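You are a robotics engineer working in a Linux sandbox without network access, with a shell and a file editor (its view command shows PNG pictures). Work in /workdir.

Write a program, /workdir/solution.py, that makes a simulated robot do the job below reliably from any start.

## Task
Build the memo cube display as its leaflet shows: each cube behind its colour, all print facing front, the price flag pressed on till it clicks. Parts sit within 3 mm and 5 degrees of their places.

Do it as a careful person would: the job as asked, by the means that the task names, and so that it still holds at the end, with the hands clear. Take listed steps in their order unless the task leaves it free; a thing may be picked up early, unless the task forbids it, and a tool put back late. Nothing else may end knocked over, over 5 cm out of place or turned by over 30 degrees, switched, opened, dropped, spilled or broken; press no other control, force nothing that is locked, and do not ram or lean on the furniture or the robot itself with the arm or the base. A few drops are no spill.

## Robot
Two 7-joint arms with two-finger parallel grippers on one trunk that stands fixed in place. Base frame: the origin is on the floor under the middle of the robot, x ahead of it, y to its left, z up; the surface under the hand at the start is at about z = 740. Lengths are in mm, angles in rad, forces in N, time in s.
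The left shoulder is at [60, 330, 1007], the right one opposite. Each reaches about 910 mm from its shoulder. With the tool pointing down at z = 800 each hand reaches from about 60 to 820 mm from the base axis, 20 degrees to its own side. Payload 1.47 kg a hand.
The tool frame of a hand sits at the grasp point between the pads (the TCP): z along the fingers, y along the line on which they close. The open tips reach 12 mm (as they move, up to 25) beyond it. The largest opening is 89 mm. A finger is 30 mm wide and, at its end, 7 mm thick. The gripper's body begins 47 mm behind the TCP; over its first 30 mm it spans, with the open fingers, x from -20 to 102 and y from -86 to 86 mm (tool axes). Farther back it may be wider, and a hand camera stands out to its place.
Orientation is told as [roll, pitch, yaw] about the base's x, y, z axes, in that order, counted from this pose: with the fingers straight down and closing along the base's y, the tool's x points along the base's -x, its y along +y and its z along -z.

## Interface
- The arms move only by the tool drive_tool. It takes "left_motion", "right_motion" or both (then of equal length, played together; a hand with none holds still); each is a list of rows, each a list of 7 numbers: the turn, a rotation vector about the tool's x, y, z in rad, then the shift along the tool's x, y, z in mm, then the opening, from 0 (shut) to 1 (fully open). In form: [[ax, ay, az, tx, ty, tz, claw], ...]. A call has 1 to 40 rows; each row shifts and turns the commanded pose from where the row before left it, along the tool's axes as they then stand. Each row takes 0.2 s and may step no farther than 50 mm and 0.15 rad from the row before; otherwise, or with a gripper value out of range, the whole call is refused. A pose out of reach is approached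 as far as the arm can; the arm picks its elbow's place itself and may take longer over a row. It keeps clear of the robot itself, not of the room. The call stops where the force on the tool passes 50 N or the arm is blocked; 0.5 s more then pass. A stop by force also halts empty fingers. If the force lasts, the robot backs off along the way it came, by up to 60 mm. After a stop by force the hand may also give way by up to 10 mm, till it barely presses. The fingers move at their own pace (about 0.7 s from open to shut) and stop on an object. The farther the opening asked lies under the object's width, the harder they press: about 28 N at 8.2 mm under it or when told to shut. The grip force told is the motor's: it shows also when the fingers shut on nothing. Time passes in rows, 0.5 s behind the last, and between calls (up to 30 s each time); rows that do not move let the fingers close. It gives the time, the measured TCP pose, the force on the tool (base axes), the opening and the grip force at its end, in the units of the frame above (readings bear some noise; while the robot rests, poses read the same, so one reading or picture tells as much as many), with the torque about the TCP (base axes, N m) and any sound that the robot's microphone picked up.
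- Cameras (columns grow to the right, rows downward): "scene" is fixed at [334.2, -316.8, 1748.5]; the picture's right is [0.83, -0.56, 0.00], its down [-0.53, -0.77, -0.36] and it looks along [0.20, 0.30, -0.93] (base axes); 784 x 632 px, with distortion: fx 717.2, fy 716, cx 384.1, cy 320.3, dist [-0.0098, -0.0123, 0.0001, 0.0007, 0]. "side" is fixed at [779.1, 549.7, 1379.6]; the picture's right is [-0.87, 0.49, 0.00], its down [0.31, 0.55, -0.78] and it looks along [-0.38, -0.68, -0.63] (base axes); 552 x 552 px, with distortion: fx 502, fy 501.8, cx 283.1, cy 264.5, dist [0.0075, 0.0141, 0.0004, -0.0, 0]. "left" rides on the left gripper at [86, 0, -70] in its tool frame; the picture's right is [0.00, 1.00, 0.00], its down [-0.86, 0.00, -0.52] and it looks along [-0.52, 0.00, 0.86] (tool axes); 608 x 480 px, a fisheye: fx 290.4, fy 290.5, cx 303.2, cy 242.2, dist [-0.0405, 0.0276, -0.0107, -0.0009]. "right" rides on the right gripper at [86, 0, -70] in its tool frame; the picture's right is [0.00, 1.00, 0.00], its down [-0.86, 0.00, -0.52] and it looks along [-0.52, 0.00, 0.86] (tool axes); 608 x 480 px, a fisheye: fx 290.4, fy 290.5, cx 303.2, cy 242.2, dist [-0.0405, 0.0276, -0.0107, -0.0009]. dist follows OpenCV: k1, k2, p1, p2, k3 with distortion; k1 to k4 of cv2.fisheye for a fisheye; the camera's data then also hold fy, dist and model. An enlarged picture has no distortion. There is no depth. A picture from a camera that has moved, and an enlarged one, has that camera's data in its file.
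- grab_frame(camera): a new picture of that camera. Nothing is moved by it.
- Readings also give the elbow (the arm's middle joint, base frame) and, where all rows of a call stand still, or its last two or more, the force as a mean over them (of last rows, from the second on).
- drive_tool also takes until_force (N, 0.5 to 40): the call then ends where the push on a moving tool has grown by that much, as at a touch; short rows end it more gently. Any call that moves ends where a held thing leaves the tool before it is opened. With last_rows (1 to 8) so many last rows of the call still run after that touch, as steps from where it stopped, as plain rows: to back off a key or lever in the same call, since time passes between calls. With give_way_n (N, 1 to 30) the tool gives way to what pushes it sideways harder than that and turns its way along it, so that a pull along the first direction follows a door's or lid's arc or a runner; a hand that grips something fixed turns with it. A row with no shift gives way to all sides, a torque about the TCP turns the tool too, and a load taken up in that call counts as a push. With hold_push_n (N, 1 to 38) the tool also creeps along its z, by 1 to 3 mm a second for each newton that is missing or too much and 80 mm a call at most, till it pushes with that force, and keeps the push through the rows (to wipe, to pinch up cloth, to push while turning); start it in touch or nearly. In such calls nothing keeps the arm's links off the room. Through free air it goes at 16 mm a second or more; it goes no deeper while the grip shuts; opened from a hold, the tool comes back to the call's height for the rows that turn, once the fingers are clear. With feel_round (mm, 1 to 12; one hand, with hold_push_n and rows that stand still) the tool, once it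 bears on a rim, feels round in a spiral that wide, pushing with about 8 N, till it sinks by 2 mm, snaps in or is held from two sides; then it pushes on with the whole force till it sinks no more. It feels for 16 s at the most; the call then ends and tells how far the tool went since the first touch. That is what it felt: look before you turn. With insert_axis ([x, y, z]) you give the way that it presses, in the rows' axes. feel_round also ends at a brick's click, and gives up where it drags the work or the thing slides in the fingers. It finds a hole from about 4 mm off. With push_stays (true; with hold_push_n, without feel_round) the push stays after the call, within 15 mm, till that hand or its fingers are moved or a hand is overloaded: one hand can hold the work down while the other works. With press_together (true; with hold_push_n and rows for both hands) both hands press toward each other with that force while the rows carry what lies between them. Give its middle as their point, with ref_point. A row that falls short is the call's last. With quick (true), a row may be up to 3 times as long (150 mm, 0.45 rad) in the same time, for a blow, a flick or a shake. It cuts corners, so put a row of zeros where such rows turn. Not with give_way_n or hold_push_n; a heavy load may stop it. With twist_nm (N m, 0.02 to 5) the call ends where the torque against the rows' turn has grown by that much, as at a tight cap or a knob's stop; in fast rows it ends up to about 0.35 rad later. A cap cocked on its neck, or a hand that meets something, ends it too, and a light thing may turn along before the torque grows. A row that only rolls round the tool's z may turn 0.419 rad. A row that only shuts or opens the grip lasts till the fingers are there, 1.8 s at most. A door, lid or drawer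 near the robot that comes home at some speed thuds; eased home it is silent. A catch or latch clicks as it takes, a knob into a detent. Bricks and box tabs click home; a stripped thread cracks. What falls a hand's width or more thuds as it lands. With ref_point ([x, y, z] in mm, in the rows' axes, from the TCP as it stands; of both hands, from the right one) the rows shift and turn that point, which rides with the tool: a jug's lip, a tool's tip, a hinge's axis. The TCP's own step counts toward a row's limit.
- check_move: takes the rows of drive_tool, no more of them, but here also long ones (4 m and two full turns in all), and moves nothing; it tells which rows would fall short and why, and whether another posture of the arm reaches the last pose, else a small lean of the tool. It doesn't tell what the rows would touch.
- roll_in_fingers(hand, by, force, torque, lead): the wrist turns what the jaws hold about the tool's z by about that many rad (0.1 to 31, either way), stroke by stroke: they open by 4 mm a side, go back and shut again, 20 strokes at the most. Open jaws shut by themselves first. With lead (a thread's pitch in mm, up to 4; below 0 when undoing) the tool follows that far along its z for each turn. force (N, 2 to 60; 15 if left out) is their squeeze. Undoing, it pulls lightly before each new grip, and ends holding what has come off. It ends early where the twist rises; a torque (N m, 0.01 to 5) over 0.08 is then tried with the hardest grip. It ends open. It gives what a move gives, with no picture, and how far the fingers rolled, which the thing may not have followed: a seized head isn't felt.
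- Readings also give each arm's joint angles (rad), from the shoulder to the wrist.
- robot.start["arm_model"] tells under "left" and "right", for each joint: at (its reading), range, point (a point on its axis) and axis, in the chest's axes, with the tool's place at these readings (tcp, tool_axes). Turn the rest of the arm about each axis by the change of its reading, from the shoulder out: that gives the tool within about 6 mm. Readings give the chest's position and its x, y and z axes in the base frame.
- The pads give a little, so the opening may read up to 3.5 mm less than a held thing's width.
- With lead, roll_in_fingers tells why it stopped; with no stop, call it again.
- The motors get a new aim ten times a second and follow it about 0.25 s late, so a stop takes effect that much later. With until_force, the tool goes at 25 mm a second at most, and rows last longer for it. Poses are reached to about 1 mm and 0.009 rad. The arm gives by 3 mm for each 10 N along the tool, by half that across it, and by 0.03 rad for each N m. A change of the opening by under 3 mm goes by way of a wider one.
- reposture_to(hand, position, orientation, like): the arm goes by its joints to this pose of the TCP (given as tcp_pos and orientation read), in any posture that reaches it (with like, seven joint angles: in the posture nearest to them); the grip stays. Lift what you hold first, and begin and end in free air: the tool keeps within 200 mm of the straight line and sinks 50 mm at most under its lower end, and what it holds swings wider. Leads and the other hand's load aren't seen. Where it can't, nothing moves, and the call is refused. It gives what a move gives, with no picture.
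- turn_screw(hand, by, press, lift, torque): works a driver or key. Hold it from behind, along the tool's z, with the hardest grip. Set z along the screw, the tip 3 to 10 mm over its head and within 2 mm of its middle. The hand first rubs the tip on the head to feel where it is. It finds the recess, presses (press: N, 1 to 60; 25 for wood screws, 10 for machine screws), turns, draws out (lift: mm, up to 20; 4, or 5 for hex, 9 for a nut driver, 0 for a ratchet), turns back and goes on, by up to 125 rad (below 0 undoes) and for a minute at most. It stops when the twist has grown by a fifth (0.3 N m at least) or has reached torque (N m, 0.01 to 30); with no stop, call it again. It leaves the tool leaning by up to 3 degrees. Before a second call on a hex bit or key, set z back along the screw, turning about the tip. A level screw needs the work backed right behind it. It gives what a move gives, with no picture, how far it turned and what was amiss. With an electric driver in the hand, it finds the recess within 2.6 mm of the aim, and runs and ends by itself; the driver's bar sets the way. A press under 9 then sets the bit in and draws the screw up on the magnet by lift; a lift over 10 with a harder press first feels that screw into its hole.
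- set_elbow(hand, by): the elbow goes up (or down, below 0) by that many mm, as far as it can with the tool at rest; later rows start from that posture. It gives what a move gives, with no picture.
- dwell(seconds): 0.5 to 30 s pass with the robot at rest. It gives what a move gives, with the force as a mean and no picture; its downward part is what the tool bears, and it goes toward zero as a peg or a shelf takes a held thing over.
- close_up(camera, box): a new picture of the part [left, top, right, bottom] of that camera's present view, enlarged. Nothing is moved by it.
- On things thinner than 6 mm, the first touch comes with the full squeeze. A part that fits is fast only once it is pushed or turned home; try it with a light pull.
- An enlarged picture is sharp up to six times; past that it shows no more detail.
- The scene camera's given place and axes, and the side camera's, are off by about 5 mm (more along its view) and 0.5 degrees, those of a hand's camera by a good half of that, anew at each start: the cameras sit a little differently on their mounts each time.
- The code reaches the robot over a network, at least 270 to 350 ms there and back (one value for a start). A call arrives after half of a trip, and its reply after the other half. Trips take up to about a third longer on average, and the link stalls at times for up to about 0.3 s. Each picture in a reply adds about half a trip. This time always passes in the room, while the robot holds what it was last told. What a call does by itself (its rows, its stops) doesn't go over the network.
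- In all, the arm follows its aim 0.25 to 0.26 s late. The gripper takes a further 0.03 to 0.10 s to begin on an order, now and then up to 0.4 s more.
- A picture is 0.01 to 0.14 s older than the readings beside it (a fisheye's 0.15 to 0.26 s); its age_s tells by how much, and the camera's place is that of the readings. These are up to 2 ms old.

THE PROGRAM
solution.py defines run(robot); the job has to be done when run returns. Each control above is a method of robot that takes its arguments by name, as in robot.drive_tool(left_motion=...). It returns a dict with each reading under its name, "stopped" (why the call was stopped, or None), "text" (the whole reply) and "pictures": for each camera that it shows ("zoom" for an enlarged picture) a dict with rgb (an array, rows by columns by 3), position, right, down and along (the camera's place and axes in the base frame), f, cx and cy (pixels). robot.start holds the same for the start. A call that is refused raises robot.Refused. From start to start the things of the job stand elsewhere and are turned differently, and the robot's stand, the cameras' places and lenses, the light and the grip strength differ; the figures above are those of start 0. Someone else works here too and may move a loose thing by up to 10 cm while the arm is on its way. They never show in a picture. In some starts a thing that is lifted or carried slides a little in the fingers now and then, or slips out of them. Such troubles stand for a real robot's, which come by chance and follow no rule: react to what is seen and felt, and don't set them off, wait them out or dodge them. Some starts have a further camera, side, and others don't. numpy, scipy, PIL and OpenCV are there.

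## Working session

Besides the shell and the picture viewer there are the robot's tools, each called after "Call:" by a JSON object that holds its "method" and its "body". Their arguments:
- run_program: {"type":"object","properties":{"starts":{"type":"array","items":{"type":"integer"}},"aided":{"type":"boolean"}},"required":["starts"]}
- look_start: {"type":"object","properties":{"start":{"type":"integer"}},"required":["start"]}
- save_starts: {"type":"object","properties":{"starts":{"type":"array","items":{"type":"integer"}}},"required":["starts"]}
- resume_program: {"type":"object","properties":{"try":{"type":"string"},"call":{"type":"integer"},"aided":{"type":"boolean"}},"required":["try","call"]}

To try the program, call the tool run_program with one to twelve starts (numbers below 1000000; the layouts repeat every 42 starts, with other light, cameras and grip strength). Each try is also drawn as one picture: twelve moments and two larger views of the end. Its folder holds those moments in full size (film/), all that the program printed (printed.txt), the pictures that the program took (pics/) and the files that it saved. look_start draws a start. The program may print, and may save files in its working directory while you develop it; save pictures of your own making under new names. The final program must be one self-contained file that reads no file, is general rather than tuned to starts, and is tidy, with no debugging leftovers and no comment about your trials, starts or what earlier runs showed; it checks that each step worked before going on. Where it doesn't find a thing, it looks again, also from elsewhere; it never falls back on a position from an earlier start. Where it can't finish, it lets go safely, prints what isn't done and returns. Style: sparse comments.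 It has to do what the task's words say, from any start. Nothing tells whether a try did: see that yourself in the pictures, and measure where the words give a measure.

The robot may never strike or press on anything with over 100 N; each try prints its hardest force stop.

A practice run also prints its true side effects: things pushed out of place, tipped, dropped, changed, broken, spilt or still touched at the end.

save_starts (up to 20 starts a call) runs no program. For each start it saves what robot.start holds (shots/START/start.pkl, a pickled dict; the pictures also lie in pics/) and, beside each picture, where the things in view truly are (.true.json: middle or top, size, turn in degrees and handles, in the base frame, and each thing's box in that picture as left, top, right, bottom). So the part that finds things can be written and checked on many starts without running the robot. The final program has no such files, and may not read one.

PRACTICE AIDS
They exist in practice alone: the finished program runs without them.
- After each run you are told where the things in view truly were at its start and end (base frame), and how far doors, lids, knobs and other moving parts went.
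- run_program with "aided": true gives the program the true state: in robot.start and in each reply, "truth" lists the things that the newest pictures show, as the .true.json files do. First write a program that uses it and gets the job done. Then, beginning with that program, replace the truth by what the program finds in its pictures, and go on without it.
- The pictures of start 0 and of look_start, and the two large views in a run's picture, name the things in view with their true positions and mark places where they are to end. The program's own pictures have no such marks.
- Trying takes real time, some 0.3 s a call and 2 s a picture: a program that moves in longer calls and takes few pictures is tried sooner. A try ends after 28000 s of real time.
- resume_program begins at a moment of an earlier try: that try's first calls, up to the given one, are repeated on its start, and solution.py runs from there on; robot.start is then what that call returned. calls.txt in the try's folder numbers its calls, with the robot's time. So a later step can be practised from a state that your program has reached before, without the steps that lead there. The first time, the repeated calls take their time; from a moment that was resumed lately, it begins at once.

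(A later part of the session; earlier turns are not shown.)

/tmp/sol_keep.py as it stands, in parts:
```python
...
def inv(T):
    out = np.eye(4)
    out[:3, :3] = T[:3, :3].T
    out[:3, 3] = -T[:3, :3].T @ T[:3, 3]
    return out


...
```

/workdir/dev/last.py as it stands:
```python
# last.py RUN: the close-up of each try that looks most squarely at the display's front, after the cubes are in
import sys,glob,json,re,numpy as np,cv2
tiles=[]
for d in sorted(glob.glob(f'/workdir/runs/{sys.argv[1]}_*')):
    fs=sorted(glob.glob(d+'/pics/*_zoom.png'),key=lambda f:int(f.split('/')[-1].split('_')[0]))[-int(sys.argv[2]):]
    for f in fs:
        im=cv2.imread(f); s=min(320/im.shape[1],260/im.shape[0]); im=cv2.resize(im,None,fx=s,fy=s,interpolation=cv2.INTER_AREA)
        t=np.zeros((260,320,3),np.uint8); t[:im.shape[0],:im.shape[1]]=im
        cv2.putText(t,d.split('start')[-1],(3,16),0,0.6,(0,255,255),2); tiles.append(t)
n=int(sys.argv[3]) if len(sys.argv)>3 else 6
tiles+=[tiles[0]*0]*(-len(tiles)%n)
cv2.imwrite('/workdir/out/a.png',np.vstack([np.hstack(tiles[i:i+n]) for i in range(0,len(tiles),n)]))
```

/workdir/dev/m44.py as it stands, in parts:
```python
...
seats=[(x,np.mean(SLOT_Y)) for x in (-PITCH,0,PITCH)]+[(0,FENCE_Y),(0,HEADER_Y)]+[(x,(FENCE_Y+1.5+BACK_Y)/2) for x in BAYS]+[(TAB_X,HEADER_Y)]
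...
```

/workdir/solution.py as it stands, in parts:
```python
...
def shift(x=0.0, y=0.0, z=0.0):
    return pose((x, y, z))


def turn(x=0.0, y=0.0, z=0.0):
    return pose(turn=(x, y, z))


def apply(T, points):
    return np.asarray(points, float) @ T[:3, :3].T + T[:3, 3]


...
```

Call:
{"method": "run_program", "body": {"starts": [263,264,265,266,267,268,269,270,271,272,273,274]}}

```text
start 263: the program ran to its end; ended at 783 s after 443 calls; force stops 0; side effects: none; picture: runs/045_start263/film.png
truly, at the start (base frame, mm): display base middle [439.0, -108.0, 757.0], turned -28.0 degrees; divider middle [626.0, -123.0, 762.0], turned -88.0 degrees; divider middle [627.0, -163.0, 762.0], turned -88.0 degrees; divider middle [628.0, -203.0, 762.0], turned -88.0 degrees; front fence middle [574.0, -353.0, 758.0], turned 165.0 degrees; header board middle [562.0, -397.0, 808.0], turned 165.0 degrees; memo cube middle [619.0, 188.0, 765.0], turned -88.0 degrees; memo cube middle [635.0, 54.0, 765.0], turned -60.0 degrees; memo cube middle [418.0, 188.0, 765.0], turned 127.0 degrees; memo cube middle [447.0, 83.0, 765.0], turned 15.0 degrees; price flag middle [641.0, -271.0, 772.0], turned -88.0 degrees; board holder middle [568.0, -376.0, 749.0], turned 165.0 degrees; marker cap middle [505.0, 270.0, 756.0], turned -90.0 degrees; nib holder middle [575.0, 270.0, 766.0], turned -90.0 degrees; marker cap middle [505.0, 330.0, 756.0], turned -90.0 degrees; ink cartridge middle [665.0, 285.0, 803.0], turned -90.0 degrees
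truly, at the end (base frame, mm): display base middle [439.0, -108.0, 757.0], turned -28.0 degrees; divider middle [434.0, -118.0, 764.0], turned -28.0 degrees; divider middle [385.0, -92.0, 764.0], turned -28.0 degrees; divider middle [483.0, -144.0, 764.0], turned -28.0 degrees; front fence middle [422.0, -141.0, 763.0], turned -28.0 degrees; header board middle [459.0, -70.0, 813.0], turned -28.0 degrees; memo cube middle [361.0, -78.0, 776.0], turned -28.0 degrees; memo cube middle [410.0, -103.0, 776.0], turned -28.0 degrees; memo cube middle [459.0, -129.0, 776.0], turned -27.0 degrees; memo cube middle [509.0, -156.0, 776.0], turned -28.0 degrees; price flag middle [517.0, -99.0, 898.0], turned -27.0 degrees; marker cap middle [505.0, 390.0, 756.0], turned -90.0 degrees; marker block middle [540.0, 550.0, 757.0], turned -90.0 degrees; marker cap middle [505.0, 330.0, 756.0], turned -90.0 degrees; nib holder middle [575.0, 390.0, 766.0], turned -90.0 degrees; board holder middle [568.0, -376.0, 749.0], turned 164.0 degrees
the blue cube has moved

start 264: the program ran to its end; ended at 719 s after 410 calls; force stops 0; side effects: none; picture: runs/045_start264/film.png
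truly, at the start (base frame, mm): display base middle [468.0, -19.0, 757.0], turned -32.0 degrees; divider middle [678.0, 22.0, 762.0], turned -102.0 degrees; divider middle [670.0, -17.0, 762.0], turned -102.0 degrees; divider middle [662.0, -56.0, 762.0], turned -102.0 degrees; front fence middle [546.0, -253.0, 758.0], turned -178.0 degrees; header board middle [548.0, -298.0, 808.0], turned -178.0 degrees; memo cube middle [630.0, 265.0, 765.0], turned -94.0 degrees; memo cube middle [604.0, 146.0, 765.0], turned -103.0 degrees; memo cube middle [404.0, 176.0, 765.0], turned -76.0 degrees; memo cube middle [505.0, 139.0, 765.0], turned -122.0 degrees; price flag middle [640.0, -164.0, 772.0], turned -72.0 degrees; board holder middle [547.0, -277.0, 749.0], turned -178.0 degrees; marker cap middle [505.0, 370.0, 756.0], turned -90.0 degrees; nib holder middle [575.0, 370.0, 766.0], turned -90.0 degrees; marker cap middle [505.0, 430.0, 756.0], turned -90.0 degrees; ink cartridge middle [665.0, 385.0, 803.0], turned -90.0 degrees
truly, at the end (base frame, mm): display base middle [468.0, -19.0, 757.0], turned -32.0 degrees; divider middle [510.0, -58.0, 764.0], turned -32.0 degrees; divider middle [415.0, 1.0, 764.0], turned -32.0 degrees; divider middle [462.0, -28.0, 764.0], turned -32.0 degrees; front fence middle [448.0, -51.0, 763.0], turned -32.0 degrees; header board middle [491.0, 17.0, 813.0], turned -32.0 degrees; memo cube middle [393.0, 16.0, 776.0], turned -32.0 degrees; memo cube middle [440.0, -12.0, 776.0], turned -32.0 degrees; memo cube middle [487.0, -42.0, 776.0], turned -32.0 degrees; memo cube middle [534.0, -71.0, 776.0], turned -32.0 degrees; price flag middle [546.0, -17.0, 898.0], turned -32.0 degrees; marker cap middle [505.0, 490.0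, 756.0], turned -90.0 degrees; marker cap middle [505.0, 430.0, 756.0], turned -90.0 degrees; marker cap middle [505.0, 370.0, 756.0], turned -90.0 degrees; nib holder middle [575.0, 490.0, 766.0], turned -90.0 degrees; marker block middle [540.0, 650.0, 757.0], turned -90.0 degrees

start 265: the program ran to its end; ended at 834 s after 435 calls; force stops 0; side effects: none; picture: runs/045_start265/film.png
truly, at the start (base frame, mm): display base middle [445.0, -91.0, 757.0], turned 19.0 degrees; divider middle [666.0, -79.0, 762.0], turned -88.0 degrees; divider middle [667.0, -119.0, 762.0], turned -88.0 degrees; divider middle [669.0, -159.0, 762.0], turned -88.0 degrees; front fence middle [739.0, -314.0, 758.0], turned 178.0 degrees; header board middle [737.0, -359.0, 808.0], turned 178.0 degrees; memo cube middle [754.0, 162.0, 765.0], turned -112.0 degrees; memo cube middle [660.0, 113.0, 765.0], turned 61.0 degrees; memo cube middle [482.0, 184.0, 765.0], turned -75.0 degrees; memo cube middle [552.0, 101.0, 765.0], turned -66.0 degrees; price flag middle [546.0, -241.0, 772.0], turned 23.0 degrees; marker cap middle [555.0, 320.0, 756.0], turned -90.0 degrees; nib holder middle [625.0, 320.0, 766.0], turned -90.0 degrees; marker cap middle [555.0, 380.0, 756.0], turned -90.0 degrees; nib holder middle [625.0, 380.0, 766.0], turned -90.0 degrees; ink cartridge middle [715.0, 335.0, 803.0], turned -90.0 degrees
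truly, at the end (base frame, mm): display base middle [445.0, -91.0, 757.0], turned 19.0 degrees; divider middle [501.0, -84.0, 764.0], turned 19.0 degrees; divider middle [396.0, -120.0, 764.0], turned 19.0 degrees; divider middle [449.0, -102.0, 764.0], turned 19.0 degrees; front fence middle [457.0, -127.0, 763.0], turned 19.0 degrees; header board middle [432.0, -51.0, 813.0], turned 19.0 degrees; memo cube middle [369.0, -128.0, 776.0], turned 19.0 degrees; memo cube middle [421.0, -110.0, 776.0], turned 19.0 degrees; memo cube middle [473.0, -91.0, 776.0], turned 19.0 degrees; memo cube middle [526.0, -74.0, 776.0], turned 19.0 degrees; price flag middle [494.0, -30.0, 898.0], turned 19.0 degrees; marker cap middle [555.0, 440.0, 756.0], turned -90.0 degrees; marker cap middle [555.0, 380.0, 756.0], turned -90.0 degrees; marker block middle [590.0, 600.0, 757.0], turned -90.0 degrees

start 266: the program ran to its end; ended at 865 s after 455 calls; force stops 0; side effects: none; picture: runs/045_start266/film.png
truly, at the start (base frame, mm): display base middle [459.0, -53.0, 757.0], turned 26.0 degrees; divider middle [699.0, -83.0, 762.0], turned -106.0 degrees; divider middle [688.0, -121.0, 762.0], turned -106.0 degrees; divider middle [677.0, -160.0, 762.0], turned -106.0 degrees; front fence middle [747.0, -264.0, 758.0], turned 165.0 degrees; header board middle [736.0, -308.0, 808.0], turned 165.0 degrees; memo cube middle [735.0, 154.0, 765.0], turned 88.0 degrees; memo cube middle [639.0, 38.0, 765.0], turned -85.0 degrees; memo cube middle [469.0, 156.0, 765.0], turned 71.0 degrees; memo cube middle [553.0, 94.0, 765.0], turned -109.0 degrees; price flag middle [591.0, -273.0, 772.0], turned -56.0 degrees; marker cap middle [555.0,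 320.0, 756.0], turned -90.0 degrees; nib holder middle [625.0, 320.0, 766.0], turned -90.0 degrees; marker cap middle [555.0, 380.0, 756.0], turned -90.0 degrees; nib holder middle [625.0, 380.0, 766.0], turned -90.0 degrees; ink cartridge middle [715.0, 335.0, 803.0], turned -90.0 degrees
truly, at the end (base frame, mm): display base middle [459.0, -53.0, 757.0], turned 26.0 degrees; divider middle [414.0, -87.0, 764.0], turned 26.0 degrees; divider middle [515.0, -39.0, 764.0], turned 26.0 degrees; divider middle [465.0, -63.0, 764.0], turned 26.0 degrees; front fence middle [476.0, -87.0, 763.0], turned 26.0 degrees; header board middle [441.0, -15.0, 813.0], turned 26.0 degrees; memo cube middle [388.0, -98.0, 776.0], turned 26.0 degrees; memo cube middle [439.0, -75.0, 776.0], turned 26.0 degrees; memo cube middle [488.0, -50.0, 776.0], turned 26.0 degrees; memo cube middle [539.0, -26.0, 776.0], turned 26.0 degrees; price flag middle [499.0, 14.0, 898.0], turned 26.0 degrees; marker cap middle [555.0, 440.0, 756.0], turned -90.0 degrees; marker cap middle [555.0, 380.0, 756.0], turned -90.0 degrees; marker block middle [590.0, 600.0, 757.0], turned -90.0 degrees

start 267: the program ran to its end; ended at 778 s after 422 calls; force stops 0; side effects: none; picture: runs/045_start267/film.png
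truly, at the start (base frame, mm): display base middle [429.0, -129.0, 757.0], turned -92.0 degrees; divider middle [694.0, 38.0, 762.0], turned -129.0 degrees; divider middle [669.0, 7.0, 762.0], turned -129.0 degrees; divider middle [643.0, -24.0, 762.0], turned -129.0 degrees; front fence middle [621.0, -294.0, 758.0], turned 163.0 degrees; header board middle [608.0, -337.0, 808.0], turned 163.0 degrees; memo cube middle [739.0, 213.0, 765.0], turned -155.0 degrees; memo cube middle [642.0, 119.0, 765.0], turned -91.0 degrees; memo cube middle [483.0, 314.0, 765.0], turned -68.0 degrees; memo cube middle [474.0, 93.0, 765.0], turned 99.0 degrees; price flag middle [592.0, -134.0, 772.0], turned -49.0 degrees; marker cap middle [555.0, 370.0, 756.0], turned -90.0 degrees; nib holder middle [625.0, 370.0, 766.0], turned -90.0 degrees; marker cap middle [555.0, 430.0, 756.0], turned -90.0 degrees; ink cartridge middle [715.0, 385.0, 803.0], turned -90.0 degrees; nib holder middle [625.0, 430.0, 766.0], turned -90.0 degrees
truly, at the end (base frame, mm): display base middle [429.0, -129.0, 757.0], turned -92.0 degrees; divider middle [420.0, -73.0, 764.0], turned -92.0 degrees; divider middle [418.0, -128.0, 764.0], turned -93.0 degrees; divider middle [416.0, -184.0, 764.0], turned -93.0 degrees; front fence middle [392.0, -127.0, 763.0], turned -92.0 degrees; header board middle [471.0, -130.0, 813.0], turned -92.0 degrees; memo cube middle [423.0, -45.0, 776.0], turned -93.0 degrees; memo cube middle [420.0, -101.0, 776.0], turned -92.0 degrees; memo cube middle [418.0, -157.0, 776.0], turned -93.0 degrees; memo cube middle [417.0, -212.0, 776.0], turned -93.0 degrees; price flag middle [468.0, -195.0, 898.0], turned -92.0 degrees; marker cap middle [555.0, 490.0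, 756.0], turned -90.0 degrees; marker cap middle [555.0, 430.0, 756.0], turned -90.0 degrees; marker cap middle [555.0, 370.0, 756.0], turned -90.0 degrees

start 268: the program ran to its end; ended at 810 s after 443 calls; force stops 0; side effects: none; picture: runs/045_start268/film.png
truly, at the start (base frame, mm): display base middle [452.0, -69.0, 757.0], turned 166.0 degrees; divider middle [690.0, -118.0, 762.0], turned -115.0 degrees; divider middle [672.0, -154.0, 762.0], turned -115.0 degrees; divider middle [655.0, -190.0, 762.0], turned -115.0 degrees; front fence middle [565.0, -334.0, 758.0], turned -180.0 degrees; header board middle [565.0, -380.0, 808.0], turned -180.0 degrees; memo cube middle [703.0, 61.0, 765.0], turned -125.0 degrees; memo cube middle [579.0, 97.0, 765.0], turned -108.0 degrees; memo cube middle [457.0, 203.0, 765.0], turned -116.0 degrees; memo cube middle [497.0, 79.0, 765.0], turned -112.0 degrees; price flag middle [535.0, -260.0, 772.0], turned -100.0 degrees; board holder middle [565.0, -358.0, 749.0], turned -180.0 degrees; marker cap middle [505.0, 270.0, 756.0], turned -90.0 degrees; nib holder middle [575.0, 270.0, 766.0], turned -90.0 degrees; divider holder middle [672.0, -154.0, 748.0], turned -115.0 degrees; marker cap middle [505.0, 330.0, 756.0], turned -90.0 degrees
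truly, at the end (base frame, mm): display base middle [452.0, -69.0, 757.0], turned 165.0 degrees; divider middle [455.0, -58.0, 764.0], turned 165.0 degrees; divider middle [508.0, -72.0, 764.0], turned 165.0 degrees; divider middle [401.0, -44.0, 764.0], turned 166.0 degrees; front fence middle [461.0, -33.0, 763.0], turned 165.0 degrees; header board middle [441.0, -111.0, 813.0], turned 165.0 degrees; memo cube middle [535.0, -81.0, 776.0], turned 165.0 degrees; memo cube middle [482.0, -67.0, 776.0], turned 165.0 degrees; memo cube middle [427.0, -53.0, 776.0], turned 165.0 degrees; memo cube middle [374.0, -39.0, 776.0], turned 165.0 degrees; price flag middle [378.0, -94.0, 898.0], turned 166.0 degrees; marker block middle [540.0, 550.0, 757.0], turned -90.0 degrees; marker cap middle [505.0, 390.0, 756.0], turned -90.0 degrees; marker cap middle [505.0, 330.0, 756.0], turned -90.0 degrees; nib holder middle [575.0, 390.0, 766.0], turned -90.0 degrees
the right hand met something

start 269: the program ran to its end; ended at 780 s after 430 calls; force stops 0; side effects: none; picture: runs/045_start269/film.png
truly, at the start (base frame, mm): display base middle [498.0, -86.0, 757.0], turned -100.0 degrees; divider middle [650.0, -105.0, 762.0], turned -76.0 degrees; divider middle [660.0, -144.0, 762.0], turned -76.0 degrees; divider middle [669.0, -183.0, 762.0], turned -76.0 degrees; front fence middle [689.0, -349.0, 758.0], turned -179.0 degrees; header board middle [690.0, -395.0, 808.0], turned -179.0 degrees; memo cube middle [689.0, 205.0, 765.0], turned -104.0 degrees; memo cube middle [634.0, 92.0, 765.0], turned -65.0 degrees; memo cube middle [498.0, 178.0, 765.0], turned -63.0 degrees; memo cube middle [526.0, 87.0, 765.0], turned -82.0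 degrees; price flag middle [567.0, -269.0, 772.0], turned -36.0 degrees; marker cap middle [505.0, 270.0, 756.0], turned -90.0 degrees; nib holder middle [575.0, 270.0, 766.0], turned -90.0 degrees; marker cap middle [505.0, 330.0, 756.0], turned -90.0 degrees; ink cartridge middle [665.0, 285.0, 803.0], turned -90.0 degrees; nib holder middle [575.0, 330.0, 766.0], turned -90.0 degrees
truly, at the end (base frame, mm): display base middle [498.0, -86.0, 757.0], turned -100.0 degrees; divider middle [497.0, -29.0, 764.0], turned -100.0 degrees; divider middle [487.0, -84.0, 764.0], turned -100.0 degrees; divider middle [477.0, -139.0, 764.0], turned -101.0 degrees; front fence middle [461.0, -79.0, 763.0], turned -100.0 degrees; header board middle [541.0, -93.0, 813.0], turned -100.0 degrees; memo cube middle [504.0, -2.0, 776.0], turned -100.0 degrees; memo cube middle [494.0, -57.0, 776.0], turned -100.0 degrees; memo cube middle [485.0, -111.0, 776.0], turned -100.0 degrees; memo cube middle [475.0, -167.0, 776.0], turned -100.0 degrees; price flag middle [531.0, -158.0, 898.0], turned -100.0 degrees; marker block middle [540.0, 550.0, 757.0], turned -90.0 degrees; marker cap middle [505.0, 390.0, 756.0], turned -90.0 degrees; marker cap middle [505.0, 330.0, 756.0], turned -90.0 degrees; nib holder middle [575.0, 390.0, 766.0], turned -90.0 degrees

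start 270: the program ran to its end; ended at 792 s after 432 calls; force stops 0; side effects: none; picture: runs/045_start270/film.png
truly, at the start (base frame, mm): display base middle [369.0, -135.0, 757.0], turned -64.0 degrees; divider middle [668.0, -169.0, 762.0], turned -90.0 degrees; divider middle [668.0, -209.0, 762.0], turned -90.0 degrees; divider middle [668.0, -249.0, 762.0], turned -90.0 degrees; front fence middle [572.0, -327.0, 758.0], turned -170.0 degrees; header board middle [580.0, -372.0, 808.0], turned -170.0 degrees; memo cube middle [587.0, 121.0, 765.0], turned -77.0 degrees; memo cube middle [539.0, -93.0, 765.0], turned -109.0 degrees; memo cube middle [382.0, 77.0, 765.0], turned -94.0 degrees; memo cube middle [596.0, -7.0, 765.0], turned -160.0 degrees; price flag middle [613.0, -97.0, 772.0], turned -37.0 degrees; marker cap middle [505.0, 220.0, 756.0], turned -90.0 degrees; nib holder middle [575.0, 220.0, 766.0], turned -90.0 degrees; marker cap middle [505.0, 280.0, 756.0], turned -90.0 degrees; ink cartridge middle [665.0, 235.0, 803.0], turned -90.0 degrees; nib holder middle [575.0, 280.0, 766.0], turned -90.0 degrees
truly, at the end (base frame, mm): display base middle [369.0, -135.0, 757.0], turned -64.0 degrees; divider middle [359.0, -140.0, 764.0], turned -64.0 degrees; divider middle [335.0, -90.0, 764.0], turned -64.0 degrees; divider middle [383.0, -190.0, 764.0], turned -64.0 degrees; front fence middle [335.0, -151.0, 763.0], turned -64.0 degrees; header board middle [408.0, -116.0, 813.0], turned -64.0 degrees; memo cube middle [325.0, -64.0, 776.0], turned -64.0 degrees; memo cube middle [349.0, -114.0, 776.0], turned -64.0 degrees; memo cube middle [373.0, -164.0, 776.0], turned -64.0 degrees; memo cube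 middle [397.0, -215.0, 776.0], turned -64.0 degrees; price flag middle [436.0, -175.0, 898.0], turned -65.0 degrees; marker block middle [540.0, 500.0, 757.0], turned -90.0 degrees; marker cap middle [505.0, 340.0, 756.0], turned -90.0 degrees; marker barrel middle [564.0, 665.0, 751.0], turned -90.0 degrees

start 271: the program ran to its end; ended at 783 s after 435 calls; force stops 0; side effects: none; picture: runs/045_start271/film.png
truly, at the start (base frame, mm): display base middle [473.0, -96.0, 757.0], turned -115.0 degrees; divider middle [652.0, -112.0, 762.0], turned -73.0 degrees; divider middle [663.0, -150.0, 762.0], turned -73.0 degrees; divider middle [675.0, -188.0, 762.0], turned -73.0 degrees; front fence middle [560.0, -373.0, 758.0], turned 147.0 degrees; header board middle [535.0, -411.0, 808.0], turned 147.0 degrees; memo cube middle [692.0, 215.0, 765.0], turned -96.0 degrees; memo cube middle [630.0, 65.0, 765.0], turned -126.0 degrees; memo cube middle [458.0, 201.0, 765.0], turned 115.0 degrees; memo cube middle [444.0, 87.0, 765.0], turned 88.0 degrees; price flag middle [424.0, -268.0, 772.0], turned -103.0 degrees; board holder middle [547.0, -393.0, 749.0], turned 147.0 degrees; divider holder middle [663.0, -150.0, 748.0], turned -73.0 degrees; marker cap middle [505.0, 270.0, 756.0], turned -90.0 degrees; nib holder middle [575.0, 270.0, 766.0], turned -90.0 degrees; marker cap middle [505.0, 330.0, 756.0], turned -90.0 degrees
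truly, at the end (base frame, mm): display base middle [473.0, -96.0, 757.0], turned -115.0 degrees; divider middle [439.0, -142.0, 764.0], turned -114.0 degrees; divider middle [485.0, -41.0, 764.0], turned -114.0 degrees; divider middle [463.0, -92.0, 764.0], turned -114.0 degrees; front fence middle [438.0, -81.0, 763.0], turned -114.0 degrees; header board middle [511.0, -113.0, 813.0], turned -114.0 degrees; memo cube middle [499.0, -17.0, 776.0], turned -115.0 degrees; memo cube middle [476.0, -68.0, 776.0], turned -114.0 degrees; memo cube middle [453.0, -117.0, 776.0], turned -114.0 degrees; memo cube middle [430.0, -168.0, 776.0], turned -115.0 degrees; price flag middle [485.0, -173.0, 898.0], turned -115.0 degrees; marker cap middle [505.0, 390.0, 756.0], turned -90.0 degrees; marker block middle [540.0, 550.0, 757.0], turned -90.0 degrees; marker cap middle [505.0, 330.0, 756.0], turned -90.0 degrees; board holder middle [547.0, -393.0, 749.0], turned 147.0 degrees; nib holder middle [575.0, 390.0, 766.0], turned -90.0 degrees
the blue cube has moved

start 272: the program ran to its end; ended at 731 s after 400 calls; force stops 0; side effects: none; picture: runs/045_start272/film.png
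truly, at the start (base frame, mm): display base middle [469.0, -2.0, 757.0], turned -22.0 degrees; divider middle [724.0, -68.0, 762.0], turned -119.0 degrees; divider middle [704.0, -103.0, 762.0], turned -119.0 degrees; divider middle [685.0, -138.0, 762.0], turned -119.0 degrees; front fence middle [525.0, -237.0, 758.0], turned 179.0 degrees; header board middle [525.0, -282.0, 808.0], turned 179.0 degrees; memo cube middle [590.0, 213.0, 765.0], turned -74.0 degrees; memo cube middle [677.0, 88.0, 765.0], turned -126.0 degrees; memo cube middle [408.0, 166.0, 765.0], turned -75.0 degrees; memo cube middle [506.0, 170.0, 765.0], turned -39.0 degrees; price flag middle [445.0, -160.0, 772.0], turned 73.0 degrees; marker cap middle [505.0, 320.0, 756.0], turned -90.0 degrees; nib holder middle [575.0, 320.0, 766.0], turned -90.0 degrees; marker cap middle [505.0, 380.0, 756.0], turned -90.0 degrees; ink cartridge middle [665.0, 335.0, 803.0], turned -90.0 degrees; nib holder middle [575.0, 380.0, 766.0], turned -90.0 degrees
truly, at the end (base frame, mm): display base middle [469.0, -2.0, 757.0], turned -22.0 degrees; divider middle [465.0, -13.0, 764.0], turned -22.0 degrees; divider middle [414.0, 8.0, 764.0], turned -22.0 degrees; divider middle [517.0, -33.0, 764.0], turned -22.0 degrees; front fence middle [456.0, -37.0, 763.0], turned -22.0 degrees; header board middle [485.0, 37.0, 813.0], turned -22.0 degrees; memo cube middle [389.0, 20.0, 776.0], turned -21.0 degrees; memo cube middle [441.0, -2.0, 776.0], turned -22.0 degrees; memo cube middle [492.0, -22.0, 776.0], turned -22.0 degrees; memo cube middle [543.0, -44.0, 776.0], turned -22.0 degrees; price flag middle [545.0, 13.0, 898.0], turned -22.0 degrees; marker cap middle [505.0, 440.0, 756.0],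 turned -90.0 degrees; marker cap middle [505.0, 380.0, 756.0], turned -90.0 degrees; marker block middle [540.0, 600.0, 757.0], turned -90.0 degrees; nib holder middle [575.0, 440.0, 766.0], turned -90.0 degrees; marker cap middle [505.0, 320.0, 756.0], turned -90.0 degrees

start 273: the program ran to its end; ended at 822 s after 450 calls; force stops 0; side effects: none; picture: runs/045_start273/film.png
truly, at the start (base frame, mm): display base middle [491.0, -45.0, 757.0], turned 172.0 degrees; divider middle [712.0, -119.0, 762.0], turned -93.0 degrees; divider middle [710.0, -159.0, 762.0], turned -93.0 degrees; divider middle [707.0, -199.0, 762.0], turned -93.0 degrees; front fence middle [645.0, -306.0, 758.0], turned 173.0 degrees; header board middle [640.0, -351.0, 808.0], turned 173.0 degrees; memo cube middle [682.0, 240.0, 765.0], turned -86.0 degrees; memo cube middle [649.0, 118.0, 765.0], turned -98.0 degrees; memo cube middle [545.0, 225.0, 765.0], turned -124.0 degrees; memo cube middle [457.0, 77.0, 765.0], turned -96.0 degrees; price flag middle [543.0, -237.0, 772.0], turned -81.0 degrees; board holder middle [643.0, -330.0, 749.0], turned 173.0 degrees; divider holder middle [709.0, -159.0, 748.0], turned -93.0 degrees; marker block middle [590.0, 600.0, 757.0], turned -90.0 degrees; marker cap middle [555.0, 440.0, 756.0], turned -90.0 degrees; display leaflet middle [897.0, -79.0, 873.0], turned -85.0 degrees
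truly, at the end (base frame, mm): display base middle [491.0, -45.0, 757.0], turned 172.0 degrees; divider middle [547.0, -41.0, 764.0], turned 172.0 degrees; divider middle [493.0, -34.0, 764.0], turned 172.0 degrees; divider middle [438.0, -26.0, 764.0], turned 172.0 degrees; front fence middle [496.0, -7.0, 763.0], turned 172.0 degrees; header board middle [486.0, -88.0, 813.0], turned 172.0 degrees; memo cube middle [574.0, -47.0, 776.0], turned 172.0 degrees; memo cube middle [520.0, -40.0, 776.0], turned 172.0 degrees; memo cube middle [466.0, -32.0, 776.0], turned 173.0 degrees; memo cube middle [411.0, -25.0, 776.0], turned 172.0 degrees; price flag middle [421.0, -80.0, 898.0], turned 172.0 degrees; marker cap middle [555.0, 440.0, 756.0], turned -90.0 degrees; marker cap middle [555.0, 380.0, 756.0], turned -90.0 degrees; marker block middle [590.0, 600.0, 757.0], turned -90.0 degrees
the green cube has moved

start 274: the program ran to its end; ended at 953 s after 492 calls; force stops 0; side effects: none; picture: runs/045_start274/film.png
truly, at the start (base frame, mm): display base middle [443.0, 46.0, 757.0], turned 48.0 degrees; divider middle [645.0, -18.0, 762.0], turned -102.0 degrees; divider middle [637.0, -57.0, 762.0], turned -102.0 degrees; divider middle [629.0, -96.0, 762.0], turned -102.0 degrees; front fence middle [607.0, -219.0, 758.0], turned -164.0 degrees; header board middle [620.0, -262.0, 808.0], turned -164.0 degrees; memo cube middle [693.0, 356.0, 765.0], turned -106.0 degrees; memo cube middle [645.0, 220.0, 765.0], turned -62.0 degrees; memo cube middle [410.0, 266.0, 765.0], turned -57.0 degrees; memo cube middle [500.0, 264.0, 765.0], turned -95.0 degrees; price flag middle [466.0, -132.0, 772.0], turned -48.0 degrees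; marker cap middle [505.0, 420.0, 756.0], turned -90.0 degrees; nib holder middle [575.0, 420.0, 766.0], turned -90.0 degrees; board holder middle [614.0, -242.0, 749.0], turned -164.0 degrees; ink cartridge middle [665.0, 435.0, 803.0], turned -90.0 degrees; divider holder middle [637.0, -57.0, 748.0], turned -102.0 degrees
truly, at the end (base frame, mm): display base middle [443.0, 47.0, 757.0], turned 48.0 degrees; divider middle [414.0, -2.0, 764.0], turned 48.0 degrees; divider middle [451.0, 39.0, 764.0], turned 48.0 degrees; divider middle [489.0, 79.0, 764.0], turned 48.0 degrees; front fence middle [470.0, 21.0, 763.0], turned 48.0 degrees; header board middle [412.0, 75.0, 813.0], turned 48.0 degrees; memo cube middle [394.0, -21.0, 776.0], turned 47.0 degrees; memo cube middle [431.0, 19.0, 776.0], turned 47.0 degrees; memo cube middle [468.0, 60.0, 776.0], turned 48.0 degrees; memo cube middle [505.0, 101.0, 776.0], turned 47.0 degrees; price flag middle [457.0, 122.0, 898.0], turned 48.0 degrees; marker cap middle [505.0, 540.0, 756.0], turned -90.0 degrees; marker cap middle [505.0, 480.0, 756.0], turned -90.0 degrees; marker cap middle [505.0, 420.0, 756.0], turned -90.0 degrees; nib holder middle [575.0, 540.0, 766.0], turned -90.0 degrees; nib holder middle [575.0, 480.0, 766.0], turned -90.0 degrees
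the divider slipped out of the fingers
the green cube has moved
```

```bash
cd /workdir && python3 - <<'E'
s=open('dev/m44.py').read()
a=s.index('D={'); b=s.index('seats=')
D='''D={263:"439 -108 -28;434 -118 -28;385 -92 -28;483 -144 -28;422 -141 -28;459 -70 -28;361 -78 -28;410 -103 -28;459 -129 -27;509 -156 -28;517 -99 -27",
264:"468 -19 -32;510 -58 -32;415 1 -32;462 -28 -32;448 -51 -32;491 17 -32;393 16 -32;440 -12 -32;487 -42 -32;534 -71 -32;546 -17 -32",
265:"445 -91 19;501 -84 19;396 -120 19;449 -102 19;457 -127 19;432 -51 19;369 -128 19;421 -110 19;473 -91 19;526 -74 19;494 -30 19",
266:"459 -53 26;414 -87 26;515 -39 26;465 -63 26;476 -87 26;441 -15 26;388 -98 26;439 -75 26;488 -50 26;539 -26 26;499 14 26",
267:"429 -129 -92;420 -73 -92;418 -128 -93;416 -184 -93;392 -127 -92;471 -130 -92;423 -45 -93;420 -101 -92;418 -157 -93;417 -212 -93;468 -195 -92",
268:"452 -69 165;455 -58 165;508 -72 165;401 -44 166;461 -33 165;441 -111 165;535 -81 165;482 -67 165;427 -53 165;374 -39 165;378 -94 166",
269:"498 -86 -100;497 -29 -100;487 -84 -100;477 -139 -101;461 -79 -100;541 -93 -100;504 -2 -100;494 -57 -100;485 -111 -100;475 -167 -100;531 -158 -100",
270:"369 -135 -64;359 -140 -64;335 -90 -64;383 -190 -64;335 -151 -64;408 -116 -64;325 -64 -64;349 -114 -64;373 -164 -64;397 -215 -64;436 -175 -65",
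271:"473 -96 -115;439 -142 -114;485 -41 -114;463 -92 -114;438 -81 -114;511 -113 -114;499 -17 -115;476 -68 -114;453 -117 -114;430 -168 -115;485 -173 -115",
272:"469 -2 -22;465 -13 -22;414 8 -22;517 -33 -22;456 -37 -22;485 37 -22;389 20 -21;441 -2 -22;492 -22 -22;543 -44 -22;545 13 -22",
273:"491 -45 172;547 -41 172;493 -34 172;438 -26 172;496 -7 172;486 -88 172;574 -47 172;520 -40 172;466 -32 173;411 -25 172;421 -80 172",
274:"443 47 48;414 -2 48;451 39 48;489 79 48;470 21 48;412 75 48;394 -21 47;431 19 47;468 60 48;505 101 47;457 122 48"}
'''
open('dev/m45.py','w').write(s[:a]+D+s[b:])
E
python3 dev/m45.py; cat runs/04[45]_*/printed.txt | sort | uniq -c; grep -l slipped runs/04[45]_*/printed.txt; python3 dev/last.py 045 2 6; cmp solution.py out/final_044.py && cmp solution.py runs/045_start274/solution.py && echo same
```

```text
[[-55.6, -11.4], [0.0, -11.4], [55.6, -11.4], [0.0, -37.5], [0.0, 42.4], [-83.4, -9.7], [-27.8, -9.7], [27.8, -9.7], [83.4, -9.7], [65.0, 42.4]]
263 [0.4 0.4 0.3 0.6 0.5 0.7 0.5 0.6 0.9 2.1] yaw 1.0
264 [0.3 0.7 0.9 0.2 0.5 1.3 0.9 0.6 0.6 0.6] yaw 0.0
265 [0.2 0.4 0.4 0.6 0.8 0.7 1.2 1.4 1.5 1.4] yaw 0.0
266 [0.6 1.  1.1 0.6 0.6 0.4 1.3 0.5 1.1 0.4] yaw 0.0
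267 [0.5 0.7 0.4 0.8 0.6 0.8 0.3 0.6 0.6 1.2] yaw 1.0
268 [0.7 0.1 0.5 0.7 1.  0.3 0.7 0.9 1.  0.9] yaw 1.0
269 [0.7 0.2 0.3 0.5 1.3 1.1 0.7 1.5 1.2 2.6] yaw 1.0
270 [0.6 0.2 0.1 0.5 0.9 1.3 0.9 0.6 0.8 0.4] yaw 1.0
271 [1.2 0.9 0.5 1.3 1.1 0.9 1.3 0.5 1.2 1. ] yaw 1.0
272 [0.8 0.5 0.9 1.1 0.4 1.  2.  1.  1.8 0.2] yaw 1.0
273 [0.7 0.5 0.4 0.9 1.3 1.  0.7 1.3 1.8 2. ] yaw 1.0
274 [0.3 0.6 1.7 1.3 0.7 0.6 1.  1.4 1.8 2.7] yaw 1.0
      2 the blue cube has moved
      1 the blue cube slipped out of the fingers
      1 the divider did not go in
      3 the divider slipped out of the fingers
      2 the fence rests on a wall
      1 the flag slipped out of the fingers
      4 the green cube has moved
      1 the header has moved
      1 the header slipped out of the fingers
      1 the pink cube has moved
      1 the pink cube slipped out of the fingers
      2 the right hand met something
      1 the yellow cube slipped out of the fingers
runs/044_start252/printed.txt
runs/044_start255/printed.txt
runs/044_start258/printed.txt
runs/044_start259/printed.txt
runs/044_start261/printed.txt
runs/045_start274/printed.txt
same
```

View /workdir/out/a.png

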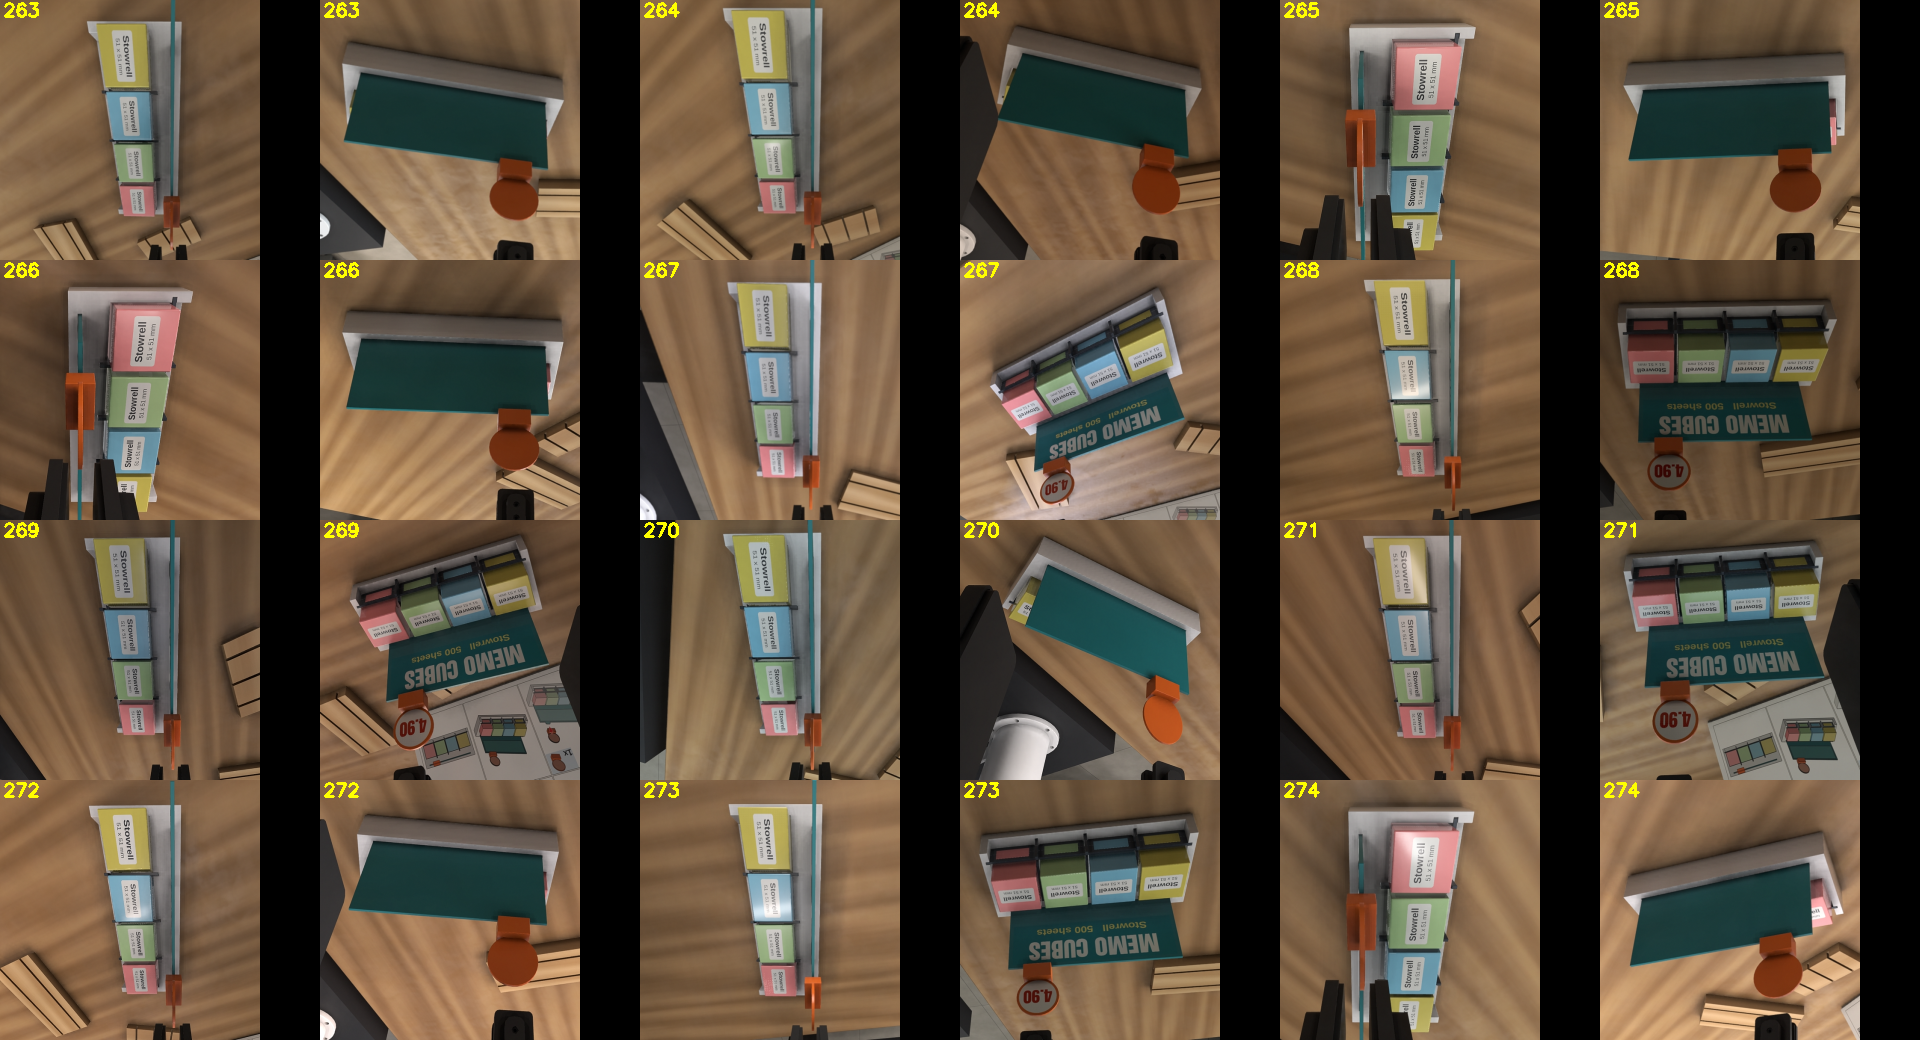

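```bash
cd /workdir && sed -n 154,222p solution.py; grep -n "def fit_flag" -B32 -A32 solution.py | sed -n 1,80p; cat >> dev/m45.py <<'E'
print('flag/header offsets (along, across)')
import re
for f in ('dev/m44.py','dev/m45.py'):
    s=open(f).read(); exec(s[s.index('D={'):s.index('seats=')])
    for k,t in D.items():
        a=np.array([r.split() for r in t.split(';')],float)
        # base pose refitted from dividers, fence and base together
        p0=np.c_[a[1:,:2],np.zeros(10)]
        B=shift(*a[0,:2],0)@turn(z=np.radians(a[:6,2].mean()))
        p=apply(inv(B),p0)[:,:2]; print(k,'header',(p[4]-seats[4]).round(1),'flag',(p[9]-seats[9]).round(1))
E
python3 dev/m45.py | tail -25
```

```text
# Each part's frame: origin under its middle, x to the right and y to the back as seen from its front.
TABLE = 740.0
PITCH, FLOOR, RIM, SLOT_FLOOR = 55.55, 11.0, 35.0, 8.0
FENCE_Y, BACK_Y, HEADER_Y, SLOT_Y = -37.5, 16.6, 42.45, (-46.8, 24.0)
TAB_X, HEADER_TOP = 65.0, 115.0


def make_base():
    end, wall, front, back, foot = 118.5, 109.85, -52.0, 52.5, 3.0
    pieces = [box(-end, end, front, back, foot, SLOT_FLOOR), box(-wall, wall, front, SLOT_Y[0], SLOT_FLOOR, FLOOR),
              box(-wall, wall, SLOT_Y[1], HEADER_Y - 2, SLOT_FLOOR, RIM),
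              box(-wall, wall, HEADER_Y + 2, back, SLOT_FLOOR, RIM)]
    sides = [-wall, -PITCH - 2, -PITCH + 2, -2, 2, PITCH - 2, PITCH + 2, wall]
    for x0, x1 in zip(sides[::2], sides[1::2]):
        pieces += [box(x0, x1, SLOT_Y[0], BACK_Y, SLOT_FLOOR, FLOOR), box(x0, x1, BACK_Y, SLOT_Y[1], SLOT_FLOOR, RIM)]
    for side in (-1, 1):
        pieces += [box(side * wall, side * end, front, FENCE_Y - 2, SLOT_FLOOR, RIM),
                   box(side * wall, side * end, FENCE_Y + 2, back, SLOT_FLOOR, RIM),
                   box(side * 114.2, side * end, FENCE_Y - 2, FENCE_Y + 2, SLOT_FLOOR, RIM),
                   box(side * 100.5, side * wall, HEADER_Y - 2, HEADER_Y + 2, SLOT_FLOOR, RIM)]
    return Shape('base', pieces, ('white', 'grey'), 3.0)


def make_divider():
    """Its x runs from the back end to the notched front end."""
    return Shape('divider', [
        slab([(-33.7, 0, 0.6), (33.7, 0, 0.6), (35, 2), (35, 15), (-35, 15), (-35, 2)]),
        slab([(-35, 15), (24.5, 15), (24.5, 29), (22.5, 33), (-35, 33)]),
        slab([(28.5, 15), (35, 15), (35, 33), (30.5, 33), (28.5, 29)])], ('dark', 'grey'), 1.5)


def make_fence():
    sides = [-113.5, -PITCH - 2, -PITCH + 2, -2, 2, PITCH - 2, PITCH + 2, 113.5]
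    pieces = [box(-113.5, 113.5, -1.5, 1.5, 12, 24)]
    for x0, x1 in zip(sides[::2], sides[1::2]):
        pieces.append(slab([(x0 + 1.6, 0), (x1 - 1.6, 0), (x1, 3), (x1, 12), (x0, 12), (x0, 3)]))
    return Shape('fence', pieces, ('dark', 'grey'))


def make_header():
    tab = slab([(-10, 0), (10, 0), (10, 7), (8.2, 10, 0.6), (-8.2, 10, 0.6), (-10, 7)]) + (TAB_X, 0, HEADER_TOP)
    board = slab([(-98.5, 0, 0.6), (98.5, 0, 0.6), (100, 2), (100, HEADER_TOP), (-100, HEADER_TOP), (-100, 2)])
    return Shape('header', [board, tab], ('teal',), 2.5)


def make_flag():
    angles = np.linspace(-1.16, PI + 1.16, 24)
    return Shape('flag', [box(-16, 16, -9, 9, 0, 18),
                          slab([(24 * np.cos(a), 40 + 24 * np.sin(a)) for a in angles], 1.2)], ('orange',), 1.5)


BASE, DIVIDER, FENCE, HEADER, FLAG = make_base(), make_divider(), make_fence(), make_header(), make_flag()
COLOURS = ('yellow', 'blue', 'green', 'pink')
CUBES = {c: Shape(c + ' cube', [box(-25.3, 25.3, -25.3, 25.3, 0.2, 49.8)], (c,)) for c in COLOURS}
# The piece of its holder that hides a plate's foot, in the plate's frame.
HOLDERS = {shape: Shape('holder', [box(-half, half, side * 2, side * 19, -6, top) for side in (-1, 1)], step=6.0)
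           for shape, half, top in ((DIVIDER, 27.5, 10), (FENCE, 85, 12), (HEADER, 85, 12))}
BAYS = (-83.45, -27.8, 27.8, 83.45)
SIGN = Shape('sign', HEADER.pieces + [piece + (TAB_X, 0, HEADER_TOP) for piece in FLAG.pieces])

# Where a part shows which way it faces: the notch, the patches, the lettering.
MARKS = {DIVIDER: grid(np.arange(21, 32, 0.4), [-1.6, 1.6], range(22, 27)),
         FENCE: grid(range(-108, 109, 2), [-1.6], [15, 17, 19]),
         HEADER: grid(range(-70, 71, 2), [-1.6], range(82, 104, 3)),
         FLAG: grid(np.arange(-15, 15, 0.7), [-1.6], range(34, 47))}
MARKS = {shape: points.reshape(-1, 3) for shape, points in MARKS.items()}

1832-                arm.feel(raised(tool, 8), 4.0)
1833-                arm.grip(0.0)
1834-            arm.settle(raised(tool, arm.pose[2, 3] - tool[2, 3]), [(0, 0, 0)])
1835-            self.release(arm)
1836-            board = self.board_in(self.views_of_base(arm, watcher, FLAG, self.base @ SEATS[FLAG]), SIGN)
1837-            off = apply(inv(self.base) @ board, (0, 0, HEADER_TOP + 32))[1] - HEADER_Y
1838-            if abs(off) < 1.8:
1839-                break
1840-            lean += 0.7 * np.sign(off)
1841-
1842-    def press(self, arm, point, yaw):
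1843-        """Presses on a spot with the shut fingers."""
1844-        tool = min((tool_at(point, yaw + d) @ shift(z=-fingertip(0)) for d in (0, PI)), key=arm.strain)
1845-        arm.opening = 0.0
1846-        arm.travel(raised(tool, 32), tool[2, 3] + 60)
1847-        arm.line(raised(tool, -3), 2.0, until_force=8)
1848-        arm.line(raised(arm.aim, 60))
1849-
1850-    def confirm_facing(self, arm, views):
1851-        T = facing(arm.load, arm.carried, views, self.display(), 0.13)
1852-        if apart(T, arm.carried)[1] > 1:
1853-            arm.held = inv(arm.pose) @ T
1854-            raise Trouble(f'the {arm.load.name} faces the wrong way')
1855-
1856-    def fit_fence(self, arm, watcher, views):
1857-        self.order = patch_colours(arm.carried, views[1:] or views, self.display()) or self.order
1858-        self.insert(arm, self.base @ SEATS[FENCE])
1859-        self.sight(arm, watcher)
1860-        ends = apply(inv(self.base @ SEATS[FENCE]) @ arm.carried, [(-113, 0, 0), (113, 0, 0)])
1861-        if ends[:, 2].max() > 22.5:
1862-            raise Trouble('the fence rests on a wall')
1863-
1864:    def fit_flag(self, arm, views):
1865-        goal = self.board_in(views, HEADER, [(FLAG, arm.carried)]) @ shift(TAB_X, 0, HEADER_TOP)
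1866-        self.snaps = self.rig.snaps
1867-        self.insert(arm, goal)
1868-        for force in (30, 40):
1869-            self.click(arm, goal, force)
1870-            if self.rig.snaps > self.snaps:
1871-                return
1872-        if (inv(goal) @ arm.carried)[2, 3] > 2:
1873-            raise Trouble('the price flag did not click')
1874-        print('the price flag is down on its tab, but no click was heard')
1875-
1876-    def carry_in(self, arm, seat):
1877-        """Brings the held part over its seat, measures both and fits it in; gives the hand that watched."""
1878-        shape, watcher, needed = arm.load, None, 0.6
1879-        above = seat @ shift(z=GATES[shape][0].before[0] + (40 if shape is FENCE else 24))
1880-        for _ in range(4):
1881-            try:
1882-                if watcher and apart(arm.carried, self.base @ above)[1] > 1:
1883-                    watcher.park()
1884-                    watcher = None
1885-                self.carry(arm, self.base @ above)
1886-                watcher = watcher or (None if is_cube(shape) else self.post(arm))
1887-                try:
1888-                    views = self.sight(arm, watcher, needed)
1889-                except Trouble:
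1890-                    watcher = None
1891-                    self.spot_base(self.overview(), STANDING)
1892-                    needed = 0.4
1893-                    raise
1894-                if shape is not FLAG:
1895-                    self.audit(views, [(shape, arm.carried)])
1896-                if shape in (DIVIDER, FENCE) and views[1:]:
flag/header offsets (along, across)
251 header [0.9 0.3] flag [ 0.4 -0.9]
252 header [-0.8 -0. ] flag [-0.8  0.3]
253 header [-0.3 -0.4] flag [-0.9  0.5]
254 header [-0.5  0.3] flag [-0.   1.5]
255 header [-0.4 -0.3] flag [-0.  -0.4]
256 header [ 0.6 -0. ] flag [ 0.6 -0.1]
257 header [ 0.1 -0.7] flag [-0.1 -0.5]
258 header [-0.1 -0.4] flag [ 0.2 -0.2]
259 header [-0.1  0.3] flag [0.  0.3]
260 header [-0.2 -0.2] flag [-0.2 -0.5]
261 header [-0.5  0.6] flag [-0.5  0.8]
262 header [ 0.4 -0.3] flag [0.6 0.2]
263 header [-0.2  0.5] flag [-0.4  2.1]
264 header [0.4 0.3] flag [0.1 0.6]
265 header [ 0.7 -0.4] flag [ 1.2 -0.7]
266 header [ 0.5 -0.4] flag [0.3 0.2]
267 header [-0.7 -0.4] flag [-0.6 -0.8]
268 header [-0.1  1. ] flag [0.1 0.7]
269 header [-0.7  1.1] flag [0.  2.7]
270 header [0.  0.9] flag [0.3 0.2]
271 header [-0.  -0.8] flag [0.3 0. ]
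272 header [ 0.2 -0.3] flag [-0.2 -0.1]
273 header [-1.   0.8] flag [-0.6  2. ]
274 header [ 0.1 -0.7] flag [ 0.1 -2.7]
```

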